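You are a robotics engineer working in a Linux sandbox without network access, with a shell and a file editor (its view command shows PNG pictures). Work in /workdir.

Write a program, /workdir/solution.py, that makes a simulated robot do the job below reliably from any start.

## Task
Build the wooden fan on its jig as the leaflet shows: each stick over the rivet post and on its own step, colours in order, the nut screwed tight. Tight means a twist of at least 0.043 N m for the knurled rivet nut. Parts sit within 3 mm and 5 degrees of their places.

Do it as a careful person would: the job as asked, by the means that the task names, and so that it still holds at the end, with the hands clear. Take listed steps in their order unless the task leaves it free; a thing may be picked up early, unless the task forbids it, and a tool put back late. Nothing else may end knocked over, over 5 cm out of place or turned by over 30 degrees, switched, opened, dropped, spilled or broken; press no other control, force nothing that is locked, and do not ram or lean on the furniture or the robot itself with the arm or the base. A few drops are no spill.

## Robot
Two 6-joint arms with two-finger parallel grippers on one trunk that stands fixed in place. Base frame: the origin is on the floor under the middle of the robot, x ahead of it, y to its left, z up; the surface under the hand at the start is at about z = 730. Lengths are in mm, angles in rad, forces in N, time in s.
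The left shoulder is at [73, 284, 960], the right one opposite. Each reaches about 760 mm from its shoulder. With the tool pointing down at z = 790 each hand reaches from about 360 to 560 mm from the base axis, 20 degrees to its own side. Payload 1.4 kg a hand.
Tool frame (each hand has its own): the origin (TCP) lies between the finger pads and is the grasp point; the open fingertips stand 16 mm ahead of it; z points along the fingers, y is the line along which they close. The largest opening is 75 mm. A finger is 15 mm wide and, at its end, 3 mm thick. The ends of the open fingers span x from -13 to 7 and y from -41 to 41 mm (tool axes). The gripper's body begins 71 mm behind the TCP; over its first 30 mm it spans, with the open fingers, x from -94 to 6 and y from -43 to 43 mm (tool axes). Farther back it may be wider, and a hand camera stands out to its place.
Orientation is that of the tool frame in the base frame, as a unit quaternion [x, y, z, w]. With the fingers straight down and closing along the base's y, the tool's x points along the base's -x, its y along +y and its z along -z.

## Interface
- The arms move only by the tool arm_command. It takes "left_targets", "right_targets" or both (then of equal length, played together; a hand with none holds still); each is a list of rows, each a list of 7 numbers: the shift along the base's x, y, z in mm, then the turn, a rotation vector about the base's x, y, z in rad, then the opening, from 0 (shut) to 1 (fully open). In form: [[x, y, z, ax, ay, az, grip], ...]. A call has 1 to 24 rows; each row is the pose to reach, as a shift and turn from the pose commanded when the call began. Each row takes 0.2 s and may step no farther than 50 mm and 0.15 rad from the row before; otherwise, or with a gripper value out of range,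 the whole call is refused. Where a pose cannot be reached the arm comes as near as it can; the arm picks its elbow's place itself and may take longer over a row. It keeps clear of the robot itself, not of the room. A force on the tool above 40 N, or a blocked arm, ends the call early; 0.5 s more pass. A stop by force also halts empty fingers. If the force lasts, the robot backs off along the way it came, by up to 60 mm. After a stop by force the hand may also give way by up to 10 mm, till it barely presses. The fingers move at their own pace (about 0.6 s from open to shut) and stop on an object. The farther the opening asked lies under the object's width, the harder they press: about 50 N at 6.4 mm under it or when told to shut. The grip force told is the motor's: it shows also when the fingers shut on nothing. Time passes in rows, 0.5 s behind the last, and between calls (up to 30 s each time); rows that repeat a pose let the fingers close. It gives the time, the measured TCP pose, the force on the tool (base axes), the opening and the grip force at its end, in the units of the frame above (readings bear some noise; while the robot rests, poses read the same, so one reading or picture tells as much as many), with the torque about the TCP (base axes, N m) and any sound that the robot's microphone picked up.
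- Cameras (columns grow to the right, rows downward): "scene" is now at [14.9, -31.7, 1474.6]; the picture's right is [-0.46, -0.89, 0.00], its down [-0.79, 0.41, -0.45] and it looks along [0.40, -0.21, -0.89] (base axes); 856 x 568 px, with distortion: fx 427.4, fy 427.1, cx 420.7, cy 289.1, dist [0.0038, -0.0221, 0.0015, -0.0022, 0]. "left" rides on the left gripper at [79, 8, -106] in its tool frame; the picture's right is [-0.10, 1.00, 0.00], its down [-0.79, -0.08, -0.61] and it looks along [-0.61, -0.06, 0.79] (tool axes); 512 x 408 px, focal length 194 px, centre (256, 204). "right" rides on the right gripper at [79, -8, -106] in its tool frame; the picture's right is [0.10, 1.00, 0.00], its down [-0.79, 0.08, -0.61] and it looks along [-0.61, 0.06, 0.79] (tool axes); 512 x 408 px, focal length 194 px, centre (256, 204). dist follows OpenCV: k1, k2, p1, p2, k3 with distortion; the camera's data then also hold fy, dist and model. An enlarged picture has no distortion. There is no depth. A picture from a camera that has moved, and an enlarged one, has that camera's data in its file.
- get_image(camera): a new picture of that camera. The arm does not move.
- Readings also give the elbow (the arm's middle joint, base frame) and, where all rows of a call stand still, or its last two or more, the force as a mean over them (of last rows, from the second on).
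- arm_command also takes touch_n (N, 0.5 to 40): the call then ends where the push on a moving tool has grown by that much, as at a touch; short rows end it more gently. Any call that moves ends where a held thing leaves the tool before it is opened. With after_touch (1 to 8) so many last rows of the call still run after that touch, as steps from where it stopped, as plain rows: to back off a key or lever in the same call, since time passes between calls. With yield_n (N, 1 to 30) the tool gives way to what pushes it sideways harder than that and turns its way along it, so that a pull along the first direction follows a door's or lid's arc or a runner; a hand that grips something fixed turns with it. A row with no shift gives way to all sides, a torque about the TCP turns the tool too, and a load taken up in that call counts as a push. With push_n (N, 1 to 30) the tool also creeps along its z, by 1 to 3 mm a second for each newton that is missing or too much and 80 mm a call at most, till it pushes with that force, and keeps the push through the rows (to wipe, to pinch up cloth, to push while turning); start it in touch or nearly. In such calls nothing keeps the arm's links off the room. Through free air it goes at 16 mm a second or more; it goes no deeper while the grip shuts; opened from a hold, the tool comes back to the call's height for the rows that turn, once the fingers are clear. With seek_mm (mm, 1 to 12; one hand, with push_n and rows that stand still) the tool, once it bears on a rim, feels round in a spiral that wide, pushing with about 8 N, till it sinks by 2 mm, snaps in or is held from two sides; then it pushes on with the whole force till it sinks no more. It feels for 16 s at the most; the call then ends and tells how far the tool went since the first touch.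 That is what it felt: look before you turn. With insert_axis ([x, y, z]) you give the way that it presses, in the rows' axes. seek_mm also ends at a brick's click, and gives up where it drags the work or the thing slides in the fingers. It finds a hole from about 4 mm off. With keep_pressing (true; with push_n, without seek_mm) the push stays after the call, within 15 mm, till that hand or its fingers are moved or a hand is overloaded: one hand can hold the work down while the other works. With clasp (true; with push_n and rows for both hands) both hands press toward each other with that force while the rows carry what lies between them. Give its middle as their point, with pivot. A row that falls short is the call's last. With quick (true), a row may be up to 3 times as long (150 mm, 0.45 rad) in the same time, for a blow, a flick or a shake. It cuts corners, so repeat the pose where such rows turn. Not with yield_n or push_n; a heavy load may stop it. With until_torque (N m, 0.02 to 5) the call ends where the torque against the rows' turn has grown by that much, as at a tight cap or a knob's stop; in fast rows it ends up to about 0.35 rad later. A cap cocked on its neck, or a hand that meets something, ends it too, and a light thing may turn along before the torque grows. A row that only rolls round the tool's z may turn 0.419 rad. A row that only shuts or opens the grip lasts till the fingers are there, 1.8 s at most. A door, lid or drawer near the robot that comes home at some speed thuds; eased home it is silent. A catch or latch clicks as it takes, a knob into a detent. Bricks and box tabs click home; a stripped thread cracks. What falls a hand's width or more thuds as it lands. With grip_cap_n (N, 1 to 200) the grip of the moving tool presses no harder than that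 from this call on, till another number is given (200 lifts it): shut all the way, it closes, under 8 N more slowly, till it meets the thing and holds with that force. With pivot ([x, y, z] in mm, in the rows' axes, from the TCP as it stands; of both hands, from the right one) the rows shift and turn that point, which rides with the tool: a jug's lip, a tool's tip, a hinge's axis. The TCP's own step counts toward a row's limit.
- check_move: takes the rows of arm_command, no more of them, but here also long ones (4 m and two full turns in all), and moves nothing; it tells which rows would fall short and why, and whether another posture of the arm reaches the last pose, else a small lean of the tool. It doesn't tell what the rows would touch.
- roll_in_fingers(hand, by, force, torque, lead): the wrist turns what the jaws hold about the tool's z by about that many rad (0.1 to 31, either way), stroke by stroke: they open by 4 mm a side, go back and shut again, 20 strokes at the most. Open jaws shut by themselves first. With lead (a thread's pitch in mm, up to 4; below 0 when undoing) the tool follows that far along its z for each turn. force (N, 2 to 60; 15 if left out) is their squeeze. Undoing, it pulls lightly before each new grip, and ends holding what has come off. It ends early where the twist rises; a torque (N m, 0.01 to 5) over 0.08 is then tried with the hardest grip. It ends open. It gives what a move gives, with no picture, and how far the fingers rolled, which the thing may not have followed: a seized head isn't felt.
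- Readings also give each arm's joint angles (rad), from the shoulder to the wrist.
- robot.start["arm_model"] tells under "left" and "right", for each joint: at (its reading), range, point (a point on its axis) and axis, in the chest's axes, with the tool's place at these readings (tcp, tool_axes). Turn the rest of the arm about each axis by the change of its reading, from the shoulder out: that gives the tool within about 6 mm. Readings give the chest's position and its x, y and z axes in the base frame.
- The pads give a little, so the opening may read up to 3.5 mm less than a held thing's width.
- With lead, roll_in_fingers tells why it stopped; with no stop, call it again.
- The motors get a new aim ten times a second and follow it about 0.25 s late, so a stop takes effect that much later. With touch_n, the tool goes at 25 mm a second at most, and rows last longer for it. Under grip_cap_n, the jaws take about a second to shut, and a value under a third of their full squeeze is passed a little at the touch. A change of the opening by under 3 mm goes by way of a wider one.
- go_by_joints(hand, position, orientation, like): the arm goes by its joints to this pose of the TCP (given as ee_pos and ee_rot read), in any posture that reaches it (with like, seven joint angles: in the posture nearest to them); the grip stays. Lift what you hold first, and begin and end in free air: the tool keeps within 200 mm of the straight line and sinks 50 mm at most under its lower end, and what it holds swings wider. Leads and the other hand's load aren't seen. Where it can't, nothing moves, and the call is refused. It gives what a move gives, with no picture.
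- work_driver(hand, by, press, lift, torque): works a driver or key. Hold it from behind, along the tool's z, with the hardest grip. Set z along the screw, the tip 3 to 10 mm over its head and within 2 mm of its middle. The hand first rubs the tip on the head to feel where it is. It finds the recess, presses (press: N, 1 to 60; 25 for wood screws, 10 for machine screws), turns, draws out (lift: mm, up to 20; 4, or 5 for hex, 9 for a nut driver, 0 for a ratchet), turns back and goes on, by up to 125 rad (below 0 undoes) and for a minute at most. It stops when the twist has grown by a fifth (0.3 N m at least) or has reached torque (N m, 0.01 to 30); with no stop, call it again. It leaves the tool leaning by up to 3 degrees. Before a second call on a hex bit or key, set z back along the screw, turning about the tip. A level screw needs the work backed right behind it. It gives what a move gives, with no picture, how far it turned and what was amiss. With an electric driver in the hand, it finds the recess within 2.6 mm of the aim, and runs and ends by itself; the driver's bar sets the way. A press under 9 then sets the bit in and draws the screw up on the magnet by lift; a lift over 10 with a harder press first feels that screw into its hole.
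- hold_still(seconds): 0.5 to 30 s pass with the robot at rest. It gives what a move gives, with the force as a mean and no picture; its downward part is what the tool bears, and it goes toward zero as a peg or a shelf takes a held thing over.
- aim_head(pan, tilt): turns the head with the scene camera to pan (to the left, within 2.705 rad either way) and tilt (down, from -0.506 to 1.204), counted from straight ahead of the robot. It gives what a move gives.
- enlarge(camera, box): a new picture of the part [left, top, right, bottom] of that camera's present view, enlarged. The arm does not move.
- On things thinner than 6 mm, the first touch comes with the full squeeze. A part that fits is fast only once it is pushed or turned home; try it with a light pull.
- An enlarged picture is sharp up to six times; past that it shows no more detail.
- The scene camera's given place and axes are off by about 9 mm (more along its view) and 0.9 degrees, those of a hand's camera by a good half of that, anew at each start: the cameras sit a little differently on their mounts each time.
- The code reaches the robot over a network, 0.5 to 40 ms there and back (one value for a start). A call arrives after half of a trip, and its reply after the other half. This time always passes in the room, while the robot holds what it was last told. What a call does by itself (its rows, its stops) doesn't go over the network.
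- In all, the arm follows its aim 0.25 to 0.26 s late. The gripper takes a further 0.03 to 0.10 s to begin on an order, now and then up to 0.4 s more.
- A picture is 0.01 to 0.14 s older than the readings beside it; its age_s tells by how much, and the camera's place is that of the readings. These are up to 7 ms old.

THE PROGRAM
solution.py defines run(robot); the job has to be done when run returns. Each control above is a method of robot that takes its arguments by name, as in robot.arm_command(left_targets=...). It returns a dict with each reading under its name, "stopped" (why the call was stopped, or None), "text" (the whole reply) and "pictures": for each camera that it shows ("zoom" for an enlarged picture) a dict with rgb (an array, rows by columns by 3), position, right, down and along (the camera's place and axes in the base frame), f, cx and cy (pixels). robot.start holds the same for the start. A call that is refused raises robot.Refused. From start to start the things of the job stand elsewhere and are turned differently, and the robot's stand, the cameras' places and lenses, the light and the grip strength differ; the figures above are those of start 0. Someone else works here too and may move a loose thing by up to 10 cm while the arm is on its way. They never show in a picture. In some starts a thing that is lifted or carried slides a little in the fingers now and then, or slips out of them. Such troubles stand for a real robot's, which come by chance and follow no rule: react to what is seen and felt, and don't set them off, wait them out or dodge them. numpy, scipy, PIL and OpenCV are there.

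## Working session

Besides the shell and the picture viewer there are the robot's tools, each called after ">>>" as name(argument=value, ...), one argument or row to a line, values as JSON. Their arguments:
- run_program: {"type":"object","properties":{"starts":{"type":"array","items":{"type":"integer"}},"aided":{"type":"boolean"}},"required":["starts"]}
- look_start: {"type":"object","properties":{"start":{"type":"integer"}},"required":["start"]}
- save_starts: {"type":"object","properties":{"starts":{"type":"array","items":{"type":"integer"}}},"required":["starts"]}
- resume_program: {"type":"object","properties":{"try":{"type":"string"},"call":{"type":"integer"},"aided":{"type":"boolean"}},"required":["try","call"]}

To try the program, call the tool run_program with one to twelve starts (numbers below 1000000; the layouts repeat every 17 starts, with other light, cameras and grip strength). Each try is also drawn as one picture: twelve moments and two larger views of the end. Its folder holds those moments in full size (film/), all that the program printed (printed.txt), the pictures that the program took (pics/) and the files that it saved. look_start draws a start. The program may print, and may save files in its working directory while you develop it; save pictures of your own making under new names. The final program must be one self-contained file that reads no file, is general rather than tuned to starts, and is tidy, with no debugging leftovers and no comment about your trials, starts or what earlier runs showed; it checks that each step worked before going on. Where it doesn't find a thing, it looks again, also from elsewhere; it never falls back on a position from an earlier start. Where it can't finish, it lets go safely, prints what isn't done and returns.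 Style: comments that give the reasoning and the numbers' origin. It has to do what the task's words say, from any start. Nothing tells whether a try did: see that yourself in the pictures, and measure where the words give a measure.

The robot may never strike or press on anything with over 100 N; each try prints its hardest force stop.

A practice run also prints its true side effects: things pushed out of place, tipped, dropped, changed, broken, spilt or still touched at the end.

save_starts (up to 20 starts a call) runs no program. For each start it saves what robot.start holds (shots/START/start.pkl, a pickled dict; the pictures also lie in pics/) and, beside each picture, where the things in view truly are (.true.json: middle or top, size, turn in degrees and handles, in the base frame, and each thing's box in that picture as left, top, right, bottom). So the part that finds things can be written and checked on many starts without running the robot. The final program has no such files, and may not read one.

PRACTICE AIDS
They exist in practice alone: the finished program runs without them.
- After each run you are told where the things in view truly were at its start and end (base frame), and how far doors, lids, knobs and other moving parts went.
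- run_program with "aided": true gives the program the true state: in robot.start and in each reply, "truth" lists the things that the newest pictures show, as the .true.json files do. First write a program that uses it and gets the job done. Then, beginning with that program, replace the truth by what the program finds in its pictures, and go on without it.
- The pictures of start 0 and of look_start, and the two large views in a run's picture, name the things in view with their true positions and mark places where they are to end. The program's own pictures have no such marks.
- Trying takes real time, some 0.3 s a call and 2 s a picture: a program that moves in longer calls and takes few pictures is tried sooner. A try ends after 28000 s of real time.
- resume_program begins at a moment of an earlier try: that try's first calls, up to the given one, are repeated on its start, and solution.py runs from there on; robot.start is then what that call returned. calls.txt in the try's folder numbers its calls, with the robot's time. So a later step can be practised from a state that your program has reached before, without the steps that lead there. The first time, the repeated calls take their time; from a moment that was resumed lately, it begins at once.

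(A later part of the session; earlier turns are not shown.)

```bash
cd /workdir; cat src/45_search.py src/50_plan.py
```

```text
# ------------------------------------------------------------------------------------------
# Searching a wide view for likely places of things. The edge fit has the last word.
# ------------------------------------------------------------------------------------------

# The hue of each stick's wood (degrees), with its cream diamonds taken as white. Guards have none.
COLOURS = {"guard": None, "red": -4, "orange": 21, "yellow": 56, "green": 135, "blue": 223}


def stick_colour(view, place):
    """The name of a stick's colour, or None where too little of it shows."""
    # Each diamond is compared with the wood right next to it, which lies in the same shade.
    cream, plain = (apply(place, np.outer(xs, X)) for xs in (DIAMONDS, DIAMONDS - DIAMOND_PITCH / 2))
    seen = view.sees(cream) & view.sees(plain)
    if seen.sum() < 3:
        return None
    shares = view.colour(plain[seen]) / (view.colour(cream[seen]) + 1)
    share = shares[np.argsort(shares.min(axis=1))[:3]].mean(axis=0)  # those least paled by glare
    tint = share @ np.exp(1j * np.array([0, 120, 240]) * DEGREE)
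    if abs(tint) < 0.27 * (1 - share.min()):
        return "guard"
    return max(list(COLOURS)[1:], key=lambda name: np.cos(np.angle(tint) - COLOURS[name] * DEGREE))


def is_white(view, points):
    colour = np.median(view.colour(points), axis=0)
    return colour.min() > 0.7 * colour.max()


class Chart:
    """A view laid out on a level plane, at one pixel a millimetre: rows along x, columns along y."""

    HEIGHT = 745.0  # between the table and the sticks on their racks

    def __init__(self, view):
        self.view, self.corner = view, np.array([STAND[1, 0], view.eye[1] - 420, self.HEIGHT])
        points = self.corner + np.moveaxis(np.indices((600, 840, 1)), 0, -1)[:, :, 0]
        steep = unit(view.eye - points)[..., 2] > 0.5  # flatter views are blurred and full of glare
        self.known = (view.sees(points) & steep).astype(np.uint8)
        # In logarithms, a difference between neighbours does not depend on the light.
        tone = np.log(cv2.GaussianBlur(view.colour(points), (0, 0), 0.8) + 6)
        self.pale, self.golden = tone.min(axis=2), tone[..., :2].mean(axis=2) - tone[..., 2]

    def place(self, view, cell, z, yaw=0.0):
        """The pose at height z that shows in this cell, by a newer estimate of the same view."""
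        pixels = self.view.project(self.corner + np.r_[cell, 0] + [0 * X, turn(yaw * Z) @ X])
        middle, ahead = view.on_plane(pixels, z)
        return level(middle, np.arctan2(*(ahead - middle)[1::-1]))

    def spots(self, image, width, contrast, areas, longest):
        """The cells and areas of patches that are less wide than width and stand out by contrast."""
        disc = cv2.getStructuringElement(cv2.MORPH_ELLIPSE, (width, width))
        above = cv2.morphologyEx(image, cv2.MORPH_TOPHAT, disc)
        # Cut off at half their height, strong patches keep their true size.
        marked = (above > np.maximum(contrast, cv2.dilate(above, np.ones((5, 5))) / 2)) * self.known
        _, _, boxes, middles = cv2.connectedComponentsWithStats(marked, connectivity=4)
        right = (boxes[:, 4] > areas[0]) & (boxes[:, 4] < areas[1]) & (boxes[:, 2:4].max(axis=1) < longest)
        return middles[right, ::-1], boxes[right, 4]

    def sticks(self):
        """The middle cell and the yaw of each row of seven diamonds; they grow toward the tip."""
        cells, areas = self.spots(self.pale, 13, 0.15, (10, 110), 18)
        apart, rows = length(cells[:, None] - cells) / (DIAMONDS[-1] - DIAMONDS[0]), []
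        for first, last in np.argwhere(np.abs(apart - 1) < 0.2):
            off = length(np.linspace(cells[first], cells[last], 7)[:, None] - cells)
            row = off.argmin(axis=1)
            if off.min(axis=1).max() < 2.2 and areas[row[4:]].sum() > areas[row[:3]].sum():
                rows.append((cells[row].mean(axis=0), np.arctan2(*(cells[last] - cells[first])[::-1])))
        return rows

    def small_parts(self, kind):
        if kind is WASHER_KIND:
            return self.spots(self.pale, 21, 0.2, (90, 330), 24)[0]
        return self.spots(self.golden, 31, 0.25, (70, 900), 75)[0]

    def plates(self):
        """Middle cells and yaws where a plate is paler than what lies round it and than its steps."""
        coarse, half = 4, 60
        known, pale = (cv2.resize(np.float32(image), None, None, 1 / coarse, 1 / coarse, cv2.INTER_AREA)
                       for image in (self.known, self.pale * self.known))
        across = np.moveaxis(np.mgrid[-half:half + 1, -half:half + 1, :1], 0, -1)[:, :, 0]
        yaws, scores, best = np.arange(0, 360, 6) * DEGREE, [], []
        for yaw in yaws:
            points = coarse * across @ turn(yaw * Z)
            outside = (np.abs(points) - (PLATE_TOP[2] - PLATE_MIDDLE))[..., :2].max(axis=-1)
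            x, y, _ = np.moveaxis(points + PLATE_MIDDLE, -1, 0)
            steps = (np.abs(np.hypot(x, y) - 138) < 10) & (np.abs(np.arctan2(y, x)) < STEP_ANGLES[0])
            means = []
            for part in ((outside < 0) & (outside > -20), (outside > 0) & (outside < 20), steps):
                total, share = (cv2.filter2D(image, -1, np.float32(part / part.sum()),
                                             borderType=cv2.BORDER_CONSTANT) for image in (pale, known))
                means.append(np.where(share > 0.5, total / np.maximum(share, 0.5), np.nan))
            rim, around, steps = means
            scores.append(np.nan_to_num(np.minimum(rim - around, (rim - steps) / 2)))
        scores = np.array(scores)
        for _ in range(3):
            at, row, column = np.unravel_index(np.argmax(scores), scores.shape)
            best.append((coarse * (np.array([row, column]) + 0.5), yaws[at]))
            scores[np.cos(yaws - yaws[at]) > 0.9, max(row - 15, 0):row + 15, max(column - 15, 0):column + 15] = 0
        return best


# ------------------------------------------------------------------------------------------
# Choosing the arm and the grip. Costs have no unit; 1 is "a little awkward".
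# ------------------------------------------------------------------------------------------

CRUISE = 835.0  # the TCP's height on its way: the fingertips pass 30 mm over the standing post
STAND = np.array([[-300, -430, 0], [140, 430, 893]], float)  # what the shoulders are mounted on
# The corners of the palm and of the camera's bracket, from where check_move finds the stand;
# the last one lies under the camera and keeps its view free.
HAND_CORNERS = np.array([[x, side * y, z] for side in (-1, 1) for x, y, z in (
    (-104, 82, -70), (25, 82, -70), (-104, 82, -130), (25, 82, -130), (120, 25, -140), (85, 15, -80))])
# What comes lowest when the hand leans: the edge of the gripper's body, or the camera.
HAND_EDGES = np.array([[x, side * y, z] for side in (-1, 0, 1) for x, y, z in ((-94, 43, -71), (120, 25, -140))])
HANDOVER = 4.0  # the cost of laying a part down and taking it up anew


def gaps(places, points, corners):
    """How near points that ride on each of many poses come to the upright box round the corners."""
    points = points @ np.swapaxes(places[..., :3, :3], -1, -2) + places[..., None, :3, 3]
    outside = np.maximum(corners.min(axis=0) - points, points - corners.max(axis=0))
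    return length(np.maximum(outside, 0)).min(axis=-1)


def clearances(places, points, obstacles):
    """The gaps to each of the obstacles, which are given as (pose, corners)."""
    return np.array([gaps(inverse(place) @ places, points, corners) for place, corners in obstacles])


def strain(arm, tools):
    """Grows as the joints near their limits on the way down to these poses; endless beyond them."""
    joints = arm.solve(np.array([pose(up * Z - arm.shift[:3]) @ tools for up in (0, 45)])) - arm.offsets
    room = np.minimum(joints - LOWEST, HIGHEST - joints).min(axis=0)
    # What the arm could still stretch: sag and the joints' offsets can use up some 20 mm of it.
    slack = (UPPER_ARM + FOREARM) * (1 - np.cos(joints[..., 2].min(axis=0) / 2))
    possible = (room.min(axis=-1) > 0.04) & (slack > 12) & (gaps(tools, HAND_CORNERS, STAND) > 10)
    room = np.maximum(room, 0.04)
    # Two hands with their cameras need some 280 mm between their wrists.
    apart = length((tools @ pose(WRIST))[..., :2, 3] - apply(arm.other.rest, WRIST)[:2])
    # Beyond the outermost thing there may be a wall, and one of glass does not show.
    outward = (arm.sign * (tools[..., 1, :3] @ HAND_CORNERS.T + tools[..., 1, 3:] - arm.base[1])).max(axis=-1)
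    cost = (np.sum(0.06 / room / (room + 0.15), axis=-1) + (28 / np.maximum(slack, 12)) ** 2
            + np.clip(280 - apart, 0, None) / 5 + np.clip(outward - arm.room - 30, 0, None) / 8)
    return np.where(possible, cost, np.inf)


def bumping(tools, obstacles):
    """Grows as the leaning hand comes near something on the table; endless where it would touch."""
    room = (tools[..., 2, :3] @ HAND_EDGES.T + tools[..., 2, 3:]).min(axis=-1) - TABLE - 10
    low = (room > 0) & (room < 55)  # nothing on the table stands higher
    room[low] = np.minimum(room[low], clearances(tools[low], HAND_EDGES, obstacles).min(axis=0))
    return np.where(room > 2, np.clip(10 - room, 0, None) ** 2 / 8, np.inf)


def lies_flat(kind, places):
    """Whether a thin part has no room under it, as it has on a rack."""
    return (np.abs(places[..., 2, 3] + kind.bottom - RAILS) > 3) & (kind.ends < kind.bottom)


def taking(arms, kind, places, obstacles):
    """The cost of each arm and grip on a part at these places. A rolled hand can't reach a flat floor."""
    tools, askew = places[..., None, :, :] @ kind.grips, lies_flat(kind, places)[..., None] & (kind.rolls != 0)
    costs = np.where(askew, np.inf, kind.costs + bumping(tools, obstacles))
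    return np.array([costs + strain(arm, tools) for arm in arms])


def free_spots(kind, obstacles, table):
    """Poses on the known part of the table where a part can lie with room for the fingers."""
    (near, right), (far, left) = table
    yaws = np.arange(0, 360, 10 if kind.folds == 1 else 360) * DEGREE
    spots = np.array([level([x, y, TABLE - kind.bottom], yaw) @ pose(-kind.at * X)
                      for x in np.arange(near, far, 15) for y in np.arange(right, left, 30)
                      for yaw in yaws])
    outline = along(contour(kind.corners, 1000 * Z), 12)[:, :3]
    for obstacle in obstacles:
        spots = spots[clearances(spots, outline, [obstacle])[0] > 20]
    points = (spots @ np.c_[outline, np.ones(len(outline))].T)[:, :2].transpose(0, 2, 1)
    return spots[np.all((points > table[0]) & (points < table[1]), axis=(1, 2))]


def plan(arms, thing, goals, jig, obstacles, table, whim):
    """How best to get a part to one of the goals: (cost, arm, grip, goal, whether that is all).

    Where no grip serves both ends, the goal is a spot on the table from which another does.
    whim is added to the grips' costs, so that one which has failed is not chosen over and over.
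    """
    kind = thing.kind
    tips = np.vstack(fingers(kind.width + 19, 0, 0, 6))
    near = clearances(thing.pose @ kind.grips, tips, obstacles)
    high = [apply(*obstacle)[:, 2].max() > thing.pose[2, 3] + kind.ends - 1 for obstacle in obstacles]
    crowding = np.sum(np.clip(12 - near[high], 0, None) ** 2, axis=0) / 12
    take = (taking(arms, kind, thing.pose, obstacles) + crowding + whim[:len(kind.grips)])[:, None]
    tools = jig @ goals[:, None] @ kind.grips
    # Facing along the fan, the camera has the whole jig in view. Its -x is where the tool faces.
    facing = (1 + tools[..., :3, 0] @ jig[:3, 0]) * (kind.folds > 1)
    # The flatter the view, the more an error of distance shifts the nut, whose hole can't be seen.
    flat = 6 * kind.costs * (kind is NUT_KIND)
    put = np.array([strain(arm, tools) for arm in arms]) + facing + flat + bumping(tools, obstacles)
    options = [(take + put, goals, True)]
    spots = free_spots(kind, obstacles, table) if (take + put).min() > HANDOVER + 2 else []
    if len(spots):
        onward = (taking(arms, kind, spots, obstacles) + put.min(axis=1, keepdims=True)).min(axis=(0, 2))
        tools = spots[:, None] @ kind.grips
        lay = np.array([strain(arm, tools) for arm in arms]) + bumping(tools, obstacles)
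        options.append((take + lay + onward[:, None] + HANDOVER * (1 + 3 * thing.times_laid), spots, False))
    costs, ends, direct = min(options, key=lambda option: option[0].min())
    arm, end, grip = np.unravel_index(np.argmin(costs), costs.shape)
    return costs.min(), arms[arm], kind.grips[grip], ends[end], direct


def viewpoints(arms, jig):
    """Three arms and tool poses over the post that face different ways, the easiest first."""
    choices = []
    for yaw in np.arange(-120, 121, 40) * DEGREE:
        tools = [jig @ level(yaw=yaw) @ hand([30, 0, CRUISE - PLATE], 0, pitch * DEGREE) for pitch in (0, 16)]
        choices.append(min(((strain(arm, tool) + abs(yaw), arm, tool) for arm in arms for tool in tools),
                           key=lambda choice: choice[0]))
    return [choice[1:] for choice in sorted(choices, key=lambda choice: choice[0])[:3] if choice[0] < np.inf]


def best_stroke(arms, axis):
    """The arm, the grip and the yaws (from, to) for the easiest long turn about an upright axis."""
    yaws, strokes = np.arange(0, 540, 15) * DEGREE, []
    for arm in arms:
        for pitch in (-8, 0, 8, 16):
            grip = NUT_KIND.grip(0, pitch * DEGREE, 0)
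            costs = strain(arm, np.array([axis @ level(yaw=yaw) @ grip for yaw in yaws]))
            strokes += [(costs[end:end + span + 1].max() + (pitch / 8) ** 2 + 50 / span,
                         arm, grip, yaws[end + span], yaws[end])
                        for end in range(24) for span in range(3, 12)]
    cost, *stroke = min(strokes, key=lambda stroke: stroke[0])
    if cost == np.inf:
        raise Trouble("neither arm can turn the nut")
    return stroke
```

```bash
cd /workdir; cat src/55_eyes.py
```

```text
# ------------------------------------------------------------------------------------------
# Finding and measuring things with the hand cameras.
# ------------------------------------------------------------------------------------------

KINDS = {"post": POST_KIND, "washer": WASHER_KIND, "nut": NUT_KIND,
         **dict.fromkeys(COLOURS, STICK_KIND), "guard": GUARD_KIND}
SMALL_PARTS = {"post", "washer", "nut"}
ANYWHERE = doubt(30, 8, 3, 10)  # a part that may lie on the table, the jig or a rack
# The share of its edge points that must lie on real edges to count as seeing a thing: where it
# can hardly be missing, where it is expected, and where none was expected.
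GOOD, FAIR, SURE = 0.6, 0.7, 0.8


class Eyes:
    def __init__(self, robot):
        self.arms = [Arm(robot, "left"), Arm(robot, "right")]
        self.arms[0].other, self.arms[1].other = self.arms[::-1]
        self.world = World(self.arms)
        self.jig, self.racks = Thing("jig", JIG_KIND), []
        self.handled = set()  # the names of the parts that have been picked up, and so may have fallen

    def fitted(self):
        return [thing for thing in self.world.things if thing.carrier is self.jig]

    def loose(self, name):
        return [thing for thing in self.world.things if thing.name == name and not thing.carrier]

    def views(self, arm, pictures, hidden_by=(), bodies=()):
        bodies = [*bodies, *(apply(arm.place, body) for body in gripper_bulk(arm.width)),
                  *(body for thing in hidden_by if thing for body in thing.bulk)]
        return [View(picture, arm.place @ arm.mount, bodies) for picture in pictures]

    def close_up(self, arm, thing, margin):
        corners = thing.kind.corners
        if thing.carrier is arm:
            corners = corners[corners[:, 0] < 40]
        return arm.photograph(apply(thing.place, corners), margin)

    def calibrate(self, arm):
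        """Finds where the camera sits on the hand from where it sees the open fingertips."""
        tips = end_of(fingers(arm.width, -14, 0.65, 8.3), TIP - 24, arm.mount[:3, 3])
        view = View(arm.photograph(apply(arm.place, tips.lines[0][:, :3]), 16), arm.mount)
        fit = max((best_fit([view], tips, pose(z * Z), doubt(8, 5, 0.3, 0.5), 16, keep=5)
                   for z in range(-12, 13, 6)), key=lambda fit: fit.quality)
        # A fit on a finger's ridge instead of its outline gets three quarters of the edges.
        arm.calibrated = fit.quality > 0.86
        if arm.calibrated:
            arm.mount = inverse(fit.pose) @ arm.mount

    def built_jig(self, arm, picture, place):
        """The jig's shape with what is built on it: the sticks hide some edges and add their own."""
        built = [apply(place @ thing.pose, body) for thing in self.fitted() for body in thing.shape.bulk]
        view = View(picture, arm.place @ arm.mount, built)
        bare = self.jig.shape.edges(view.eye)
        marks = STICK_KIND.shape.edges(view.eye)
        marks = marks[(marks[:, 0] > 155) | (np.abs(marks[:, 1]) < 6) & (marks[:, 0] > 65)][::3]
        return Shape([bare[view.sees(apply(place, bare[:, :3]))]] + [
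            np.c_[apply(thing.pose, marks[:, :3]), marks[:, 3:] @ thing.pose[:3, :3].T]
            for thing in self.fitted() if thing.name in COLOURS])

    def locate(self, arm, thing, picture, radius, yaws=(0.0,)):
        """Measures a loose thing near where it is thought to be; tells whether it was there."""
        self.world.loosen(thing, doubt(radius / 4, 0.01, 0.01, 0.2 + np.ptp(yaws) / DEGREE / 4))
        prior, views = self.world.expect(arm, thing), self.views(arm, [picture], [arm.held])
        shape = self.built_jig(arm, picture, thing.pose) if thing is self.jig else thing.shape
        radius += 2 * np.sqrt(max(prior[0, 0], prior[1, 1]))
        fit = best_fit(views, shape, thing.pose, prior, radius, yaws)
        if fit.quality < SURE:  # an error of tilt or height distorts what the scan compares
            fits = [best_fit(views, shape, thing.pose, 4 * prior, radius, yaws, lift=z) for z in (-8, -4, 4, 8)]
            fit = max(fit, *fits, Fit(views, shape, thing.pose, prior, 8, fit.step), key=lambda fit: fit.quality)
        # Close up, glare can spoil a hue; so it only counts where a neighbour may have been fitted.
        other = (thing.name in COLOURS and length(fit.step[:2]) > 10
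                 and stick_colour(views[0], fit.pose) not in (None, thing.name))
        if fit.quality < FAIR or other:
            return False
        self.world.learn(arm, thing, fit)
        return True

    def measure(self, arm, thing, pictures, prior, radius=3.0, hidden_by=(), shape=None, start=pose()):
        """Fits a thing that rides on an arm or the jig; start and the doubt are in its own axes."""
        axes = np.kron(np.eye(2), thing.place[:3, :3])
        return best_fit(self.views(arm, pictures, hidden_by), shape or thing.shape, thing.place @ start,
                        axes @ prior @ axes.T, radius)

    def trial(self, arm, place, spread):
        """The doubt in the pose of a new thing as the arm's camera sees it."""
        lever, slot = arm.leverage(place[:3, 3]), self.world.slot(arm)
        return spread + lever @ self.world.doubt[np.ix_(slot, slot)] @ lever.T

    def recognise(self, arm, views, thing, fit):
        """Takes a fit for this thing, if it agrees with what is known of it."""
        prior, step = self.world.expect(arm, thing), step_between(thing.pose, fit.pose)
        agrees = step @ np.linalg.solve(prior + fit.doubt, step) < 30  # chi square, six numbers
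        if agrees:
            self.world.learn(arm, thing, Fit(views, fit.shape, thing.pose, prior, 1.0, step))
        return agrees

    def search(self, arm, missing):
        """Takes in what a wide view shows: the jig, all sticks, and the missing small parts."""
        picture = arm.panorama()
        self.world.fade(arm)
        chart = Chart(self.views(arm, [picture], [arm.held])[0])
        # Sticks show an arm's errors best and so come first, unless some may lie on a moved jig.
        if not self.fitted():
            self.find_sticks(arm, picture, chart)
        self.find_jig(arm, picture, chart)
        if self.jig in self.world.things:
            if self.fitted():
                self.find_sticks(arm, picture, chart)
            for name in missing & SMALL_PARTS:
                self.find_small_parts(arm, picture, chart, name, KINDS[name])
                if name in self.handled and name in TOPPLED and not self.loose(name):
                    self.find_small_parts(arm, picture, chart, name, TOPPLED[name])

    def find_jig(self, arm, picture, chart):
        spread = doubt(30, 0.3, 0.05, 10)
        for cell, yaw in chart.plates():
            place = chart.place(self.views(arm, [picture])[0], cell, PLATE, yaw) @ pose(-PLATE_MIDDLE)
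            views, prior = self.views(arm, [picture], [arm.held]), self.trial(arm, place, spread)
            shape = self.built_jig(arm, picture, place)
            steps = scan(views[0], shape, place, 30, np.arange(-6, 7, 3) * DEGREE, 3)[0]
            fit = max((Fit(views, shape, place, prior, reach, step)
                       for step in steps for reach in (5, 14)), key=lambda fit: fit.quality)
            if fit.quality > FAIR and fit.count > 100:
                if self.jig not in self.world.things or not self.recognise(arm, views, self.jig, fit):
                    self.world.put(self.jig, place, spread)
                    self.world.learn(arm, self.jig, fit)
                return

    def find_sticks(self, arm, picture, chart):
        for cell, yaw in chart.sticks():
            views = self.views(arm, [picture], [arm.held])
            place = chart.place(views[0], cell, STICK_LEVEL, yaw) @ pose(-DIAMONDS[3] * X)
            fit = best_fit(views, STICK_KIND.shape, place, self.trial(arm, place, ANYWHERE), 4)
            name = stick_colour(views[0], fit.pose)
            if fit.quality < SURE or not name or self.in_fan(fit.pose):
                continue
            if any(self.recognise(arm, views, twin, fit) for twin in self.loose(name)):
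                continue
            for twin in self.loose(name):
                if length(twin.pose[:2, 3] - fit.pose[:2, 3]) < 30:
                    self.world.forget(twin)
            stick = Thing(name, KINDS[name])
            self.world.put(stick, raised(place, STICK_KIND.bottom - stick.kind.bottom), doubt(30, 0.7, 0.3, 10))
            if self.recognise(arm, views, stick, fit):
                self.racks.append(stick.pose)
            else:
                self.world.put(stick, place, ANYWHERE)
                self.world.learn(arm, stick, fit)

    def in_fan(self, place):
        """Whether a stick at this place is one of those fitted: these lie 30 mm apart at their steps."""
        ends = [0 * X, 137 * X]
        return any(length((apply(stick.place, ends) - apply(place, ends))[:, :2]).max() < 10
                   for stick in self.fitted() if stick.name in COLOURS)

    def find_small_parts(self, arm, picture, chart, name, kind):
        lying, fallen = isinstance(kind, Toppled), name in self.handled
        spread = doubt(30, 8, 4 if lying or fallen and self.fitted() else 0.3, 30)
        yaws = np.arange(0, 90, 15) * DEGREE if kind is POST_KIND else (0.0,)
        for cell in chart.small_parts(kind):
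            views, tries = self.views(arm, [picture], [arm.held]), []
            for floor in (PLATE - 6, PLATE + 10, PLATE + 25)[:3 if fallen else 1]:
                # What stands out is the top of a washer or nut, but the lower half of the post.
                top = floor - kind.bottom
                place = raised(chart.place(views[0], cell, max(top, PLATE)), min(top - PLATE, 0))
                # On the fan, a bare outline fits too many things.
                highest = self.floors(place)[1]
                if self.taken(place, name) or floor > highest or lying and highest > RAILS:
                    continue
                starts = [place] if not lying else [stepped(place, step) for step in scan(
                    views[0], kind.shape, place, 12, np.arange(0, 360, 8) * DEGREE, 3)[0]]
                tries += [(best_fit(views, kind.shape, start, self.trial(arm, start, spread), 3 if lying else 14, yaws),
                           start) for start in starts]
            if not tries:
                continue
            fit, place = max(tries, key=lambda each: each[0].quality)
            whole = views[0].sees(apply(fit.pose, kind.corners)).all()
            white = is_white(views[0], apply(fit.pose, kind.patch))
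            if fit.quality >= SURE and whole and white == (kind is WASHER_KIND):
                # From afar, the size of so small a thing tells its distance poorly.
                z = np.clip(fit.pose[2, 3] + kind.bottom, *self.floors(fit.pose)) - kind.bottom
                way = views[0].on_plane(views[0].project(fit.pose[:3, 3]), z) - fit.pose[:3, 3]
                if not self.taken(pose(way) @ fit.pose, name):
                    part = Thing(name, kind)
                    self.world.put(part, place, spread)
                    self.world.learn(arm, part, fit)
                    part.pose = pose(way) @ part.pose
                    self.world.loosen(part, doubt(4, 5, 0.01, 3))

    def floors(self, place):
        """The lowest and the highest that a part can lie at a place: on the table, a rack or the fan."""
        if gaps(inverse(self.jig.pose) @ place, np.zeros((1, 3)), slab(PLATE_TOP + 99 * Z, 198)) > 0:
            return TABLE, RAILS
        return TABLE, max([RAILS] + [stick.place[2, 3] for stick in self.fitted() if stick.name in COLOURS])

    def taken(self, place, name):
        """Whether what shows at a place is out of reach, a small part already known, or likely a pin.

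        Only a fallen washer or nut is looked for among the jig's pins and next to the post.
        """
        if min(length((place[:3, 3] - arm.base)[:2]) for arm in self.arms) > 660:
            return True
        x, y, _ = apply(inverse(self.jig.pose), place[:3, 3])
        pins = abs(np.hypot(x, y) - 137) < 22 and abs(np.arctan2(y, x)) < STEP_ANGLES[0] + 0.25
        gap = min([np.inf] + [length((thing.place - place)[:2, 3])
                              for thing in self.world.things if thing.name in SMALL_PARTS])
        return gap < 14 if name in self.handled and name != "post" else gap < 22 or pins
```

```bash
cd /workdir; cat src/60_hands.py
```

```text
# ------------------------------------------------------------------------------------------
# Picking up and putting in place.
# ------------------------------------------------------------------------------------------

POST_TOP = POST_HEIGHT - SOCKET_DEPTH
# Where to aim, in mm off the measured place, when a part has not gone in at once.
NUDGES = 0.9 * np.array([0 * X, 0 * X, X, -X, Y, -Y])
CLEAR = 55.0  # a lift that takes the fingertips from the plate to above the post
PAD_GIVE = 4.5  # the opening reads up to 3.5 mm under a held thing's width, and is noisy
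# The nut goes down by its 1 mm pitch for six turns. Fingers that squeeze it with 24 N slip at
# some 0.2 N m: well over the 0.043 N m asked, and clear of the 0.07 N m that the wrist's own
# friction can show.
NUT_HOME, SQUEEZE, TIGHT = POST_TOP + NUT_HEIGHT - 5.2, 24, 0.115


class Hands(Eyes):
    def __init__(self, robot):
        super().__init__(robot)
        self.checked = True  # whether the last part on the jig has been seen in its place
        self.last_turns = 0.0  # those made on the nut since it is nearly down

    def lose(self, thing):
        self.world.forget(thing)
        raise Trouble(f"the {thing.name} is not where it was")

    def holds(self, arm, kind):
        return kind.width - PAD_GIVE < arm.width < kind.width + 3

    def pick(self, arm, thing, grip):
        kind = thing.kind
        arm.opening = kind.width + 19
        arm.travel(raised(thing.pose @ grip, 45), CRUISE)
        yaws = np.arange(-4, 5, 2) * DEGREE if kind.folds < 12 else (0.0,)
        if not self.locate(arm, thing, self.close_up(arm, thing, 22), 8, yaws):
            self.lose(thing)
        # Over a floor, the fingers are lined up just above it and then set down on it.
        hover = kind.bottom - kind.ends + 2.5 if lies_flat(kind, thing.pose) else 0.0
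        for _ in range(4):
            arm.settle(raised(thing.pose @ grip, hover))
            if not self.locate(arm, thing, self.close_up(arm, thing, 8), 3):
                self.lose(thing)
            miss = step_between(raised(thing.pose @ grip, hover), arm.place)
            if length(miss[:2]) < 2.0 and abs(miss[2]) < 1.0:
                break
        if length(miss[:2]) > 5 or miss[2] > 3:  # shutting the fingers there would shove the part
            raise Trouble(f"the fingers do not get down to the {thing.name}")
        if hover:
            arm.sink(raised(thing.pose @ grip, hover - 5), 1.2)
        held = inverse(arm.place) @ thing.pose
        arm.set_fingers(0)
        if not self.holds(arm, kind):
            arm.set_fingers(kind.width + 19)
            self.lose(thing)
        held[1, 3] = 0  # the fingers have pushed it to their middle
        thing.came_from, thing.pose, thing.carrier, arm.held = thing.pose, held, arm, thing
        self.handled.add(thing.name)
        arm.move(raised(arm.place, 25))

    def aim(self, arm, goal):
        """The tool pose that brings the held thing to a pose on the jig."""
        return self.jig.pose @ goal @ inverse(arm.held.pose)

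    def miss(self, arm, goal):
        return step_between(self.jig.pose @ goal, arm.held.place)

    def see_jig(self, arm, radius=3.0):
        whole = arm.photograph(self.jig.bulk[0], 10)
        if not self.locate(arm, self.jig, whole, radius):
            self.lose(self.jig)
        return whole

    def see_held(self, arm, whole, shape=None):
        """Measures the part in the fingers, where it may have slid or tipped."""
        part = arm.held
        pictures = [self.close_up(arm, part, 14), whole]
        fit = self.measure(arm, part, pictures, doubt(1.5, 1.2, 1.5, 2), shape=shape)
        if fit.quality < (0.85 if part.kind.folds == 1 else 0.68):  # brass shows weak edges
            grasp = pose(apply(inverse(part.pose), (TIP - 3) * Z))
            starts = [grasp @ pose(rotation=turn(tilt * DEGREE * part.pose[1, :3])) @ inverse(grasp)
                      for tilt in range(-15, 16, 5)]
            starts += [pose(-slid * Z) for slid in (5, 10, 15) if part.kind is POST_KIND]
            fits = [self.measure(arm, part, pictures, doubt(4, 3, 3, 2), 12, shape=shape, start=start)
                    for start in starts]
            fit = max(fit, *fits, key=lambda other: other.quality + 0.1 * (other is fit))
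        if fit.quality < GOOD or not self.holds(arm, part.kind):
            raise Trouble(f"the {part.name} is not seen in the fingers")
        part.pose = inverse(arm.place) @ fit.pose

    def see_post(self, arm):
        """The fit of the post's tip, which has half a millimetre of play in its socket."""
        post = self.fitted()[0]
        tip = end_of([SHAFT], POST_HEIGHT - 7, apply(inverse(post.place) @ arm.place, arm.mount[:3, 3]))
        picture = arm.photograph(apply(post.place, SHAFT), 6)
        return self.measure(arm, post, [picture], doubt(0.8, 0.1, 0.1, 0.1), 2.0, [arm.held], tip)

    def arrive(self, arm, mouth):
        """Carries the part to just beyond its mouth, where both are in plain view."""
        arm.travel(raised(self.aim(arm, mouth), 16) @ pose(-16 * X), self.cruise(arm))
        self.see_held(arm, self.see_jig(arm, 8))

    def cruise(self, arm):
        """The post hangs lower from the fingers than the other parts."""
        return CRUISE + 25 * (arm.held.name == "post")

    def line_up(self, arm, goal):
        for _ in range(4):
            arm.settle(self.aim(arm, goal))
            whole = self.see_jig(arm)
            miss = self.miss(arm, goal)
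            if length(miss[:2]) < 1.0 and abs(miss[2]) < 1.5 and abs(miss[5]) < 0.8 * DEGREE:
                break
        return whole

    def engage(self, arm, mouth, depth):
        """Lowers the part from its mouth by depth. The arm is soft, so one that misses rests lightly."""
        is_post, bias = arm.held.kind is POST_KIND, 0 * Z
        for nudge in NUDGES:
            self.line_up(arm, pose(nudge + bias + 2 * Z) @ mouth)
            arm.sink(self.aim(arm, pose(nudge + bias - (depth + 2) * Z) @ mouth), 1.2)
            whole = self.see_jig(arm)
            felt, before = self.miss(arm, mouth)[2], arm.held.pose
            self.see_held(arm, whole, SUNK_POST if is_post else None)
            seen = self.miss(arm, mouth)
            if max(felt, seen[2]) < -0.4 * depth and length(seen[:2]) < 2.5:
                return
            if is_post and abs(felt) < 3.5:
                # On the rim, the foot tells the error of distance, which lies along the line of sight.
                sight = (arm.held.place - arm.place @ arm.mount)[:3, 3] @ self.jig.pose[:3, :3]
                bias, arm.held.pose = 0.7 * felt * sight * (X + Y) / sight[2], before
            self.arrive(arm, mouth)
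        raise Trouble(f"the {arm.held.name} does not go in")

    def seat_post(self, arm, goal):
        mouth = raised(goal, SOCKET_DEPTH)
        self.arrive(arm, mouth)
        self.engage(arm, mouth, SOCKET_DEPTH)

    def over_post(self, arm, goal):
        """Brings the part to the post; gives the pose in which its underside meets the tip."""
        mouth = raised(goal, POST_TOP - arm.held.kind.bottom - goal[2, 3])
        self.arrive(arm, mouth)
        tip = self.see_post(arm)
        if tip.quality >= GOOD:
            return pose(tip.step[:3] @ self.jig.pose[:3, :3]) @ mouth
        if tip.count >= 20:  # else the part or the fingers hide it
            raise Trouble("the post is not seen in its socket")
        return mouth

    def thread(self, arm, goal):
        mouth = self.over_post(arm, goal)
        # The fingertips reach below the part, so it is let go where they are just clear.
        tips = apply(inverse(arm.held.pose), np.vstack(fingers(arm.width, 0, 0, 3)))
        drop = max(arm.held.kind.bottom - tips[:, 2].min(), 0) + 0.5
        way = mouth[2, 3] - goal[2, 3] - drop
        self.engage(arm, mouth, min(way, 8))
        arm.sink(self.aim(arm, raised(mouth, -way)))

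    def start_nut(self, arm, goal):
        """The thread takes the nut at the first touch; lifting it then would pull the post out."""
        mouth = self.over_post(arm, goal)
        self.see_held(arm, self.line_up(arm, raised(mouth, 7)))
        self.line_up(arm, raised(mouth, 6))
        try:
            arm.sink(self.aim(arm, raised(mouth, -4)), 1.2)
            arm.move(self.aim(arm, raised(mouth, -3) @ level(yaw=-0.25)))
        except Trouble as trouble:
            print(trouble)

    def let_go(self, arm, place, carrier=None):
        part, arm.held = arm.held, None
        self.world.forget(part)  # so that the parts on the jig stay listed from the bottom up
        self.world.put(part, place, doubt(4, 1, 0.3, 2))
        part.carrier = carrier
        arm.set_fingers(part.kind.width + 8)
        arm.move(raised(arm.place, CLEAR), 8)

    def lay_down(self, arm, spot):
        tool = spot @ inverse(arm.held.pose)
        # Fingertips that reach below the part meet the table first.
        tool = raised(tool, max(TABLE - apply(tool, np.vstack(fingers(arm.width, 0, 0, 3)))[:, 2].min(), 0))
        arm.travel(raised(tool, 25), self.cruise(arm))
        arm.settle(raised(tool, 3))
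        arm.sink(raised(tool, -3), 1.2)
        arm.held.times_laid += 1
        self.let_go(arm, spot)

    def offset(self, arm, part):
        """How far a part on the jig lies from its place, as a step; None if it isn't seen there."""
        post, whole = self.fitted()[0], self.see_jig(arm)
        if part is post:
            fit = self.see_post(arm)
        else:
            pictures = [arm.photograph(apply(part.place, ring(12, 0)), 8), whole]
            stump = np.vstack([apply(post.place, ring(2.8, POST_HEIGHT)), apply(part.place, ring(2.8, 0))])
            views = self.views(arm, pictures, bodies=[] if part.kind is NUT_KIND else [stump])
            fit = best_fit(views, part.shape, part.place, doubt(0.6, 3, 0.5, 1.5), 4)
        return fit.step if fit.quality >= GOOD else None

    def tighten(self, arm, nut, grip, first, last):
        """Turns the nut, stroke by stroke, till it is down and the fingers slip on it."""
        middle, slips = (first + last) / 2, 0
        ready = level(nut.pose[2, 3] * Z, middle) @ grip
        arm.opening = NUT_KIND.width + 11
        arm.travel(raised(self.jig.pose @ ready, 30), CRUISE)
        self.see_jig(arm, 8)
        arm.settle(self.jig.pose @ ready)
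        for _ in range(60):
            step = self.offset(arm, nut)
            if step is None:
                self.checked = False
                raise Trouble("the nut is not seen on the post")
            nut.pose = raised(nut.pose, 0.8 * step[2])
            down = nut.pose[2, 3] < NUT_HOME + 1
            # A nut this low has a turn left at most, so fingers that went round twice have slipped.
            if down and (slips >= 3 or self.last_turns > 2):
                return arm.move(raised(arm.place, CLEAR), 8)
            # Slipping fingers roll off the nut in a long stroke.
            half = min(first - middle, 0.5 if down or slips else np.pi)
            if slips >= 4:  # a nut that binds while it is still high up is turned back
                half, slips = middle - first, 0
            axis = self.jig.pose @ level(nut.pose[2, 3] * Z)
            tool = arm.swing(axis, grip, middle, middle + half)
            if length(step_between(tool, arm.place)[:3]) > 3:
                arm.make_up(tool)
            arm.set_fingers(0, SQUEEZE)
            # A little push, counted from where the fingers have shut, keeps the post down in its socket.
            push = 2.5 + np.clip(tool[2, 3] - arm.place[2, 3], 0, 5)
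            arm.swing(raised(axis, -push), grip, middle + half, middle - half)
            gripped = self.holds(arm, NUT_KIND)
            slips = slips + 1 if gripped and arm.twist > TIGHT else 0
            self.last_turns += (gripped and down) * half / np.pi
            arm.set_fingers(NUT_KIND.width + 11)
            arm.swing(axis, grip, middle - half, middle)
        raise Trouble("the nut does not come tight")
```

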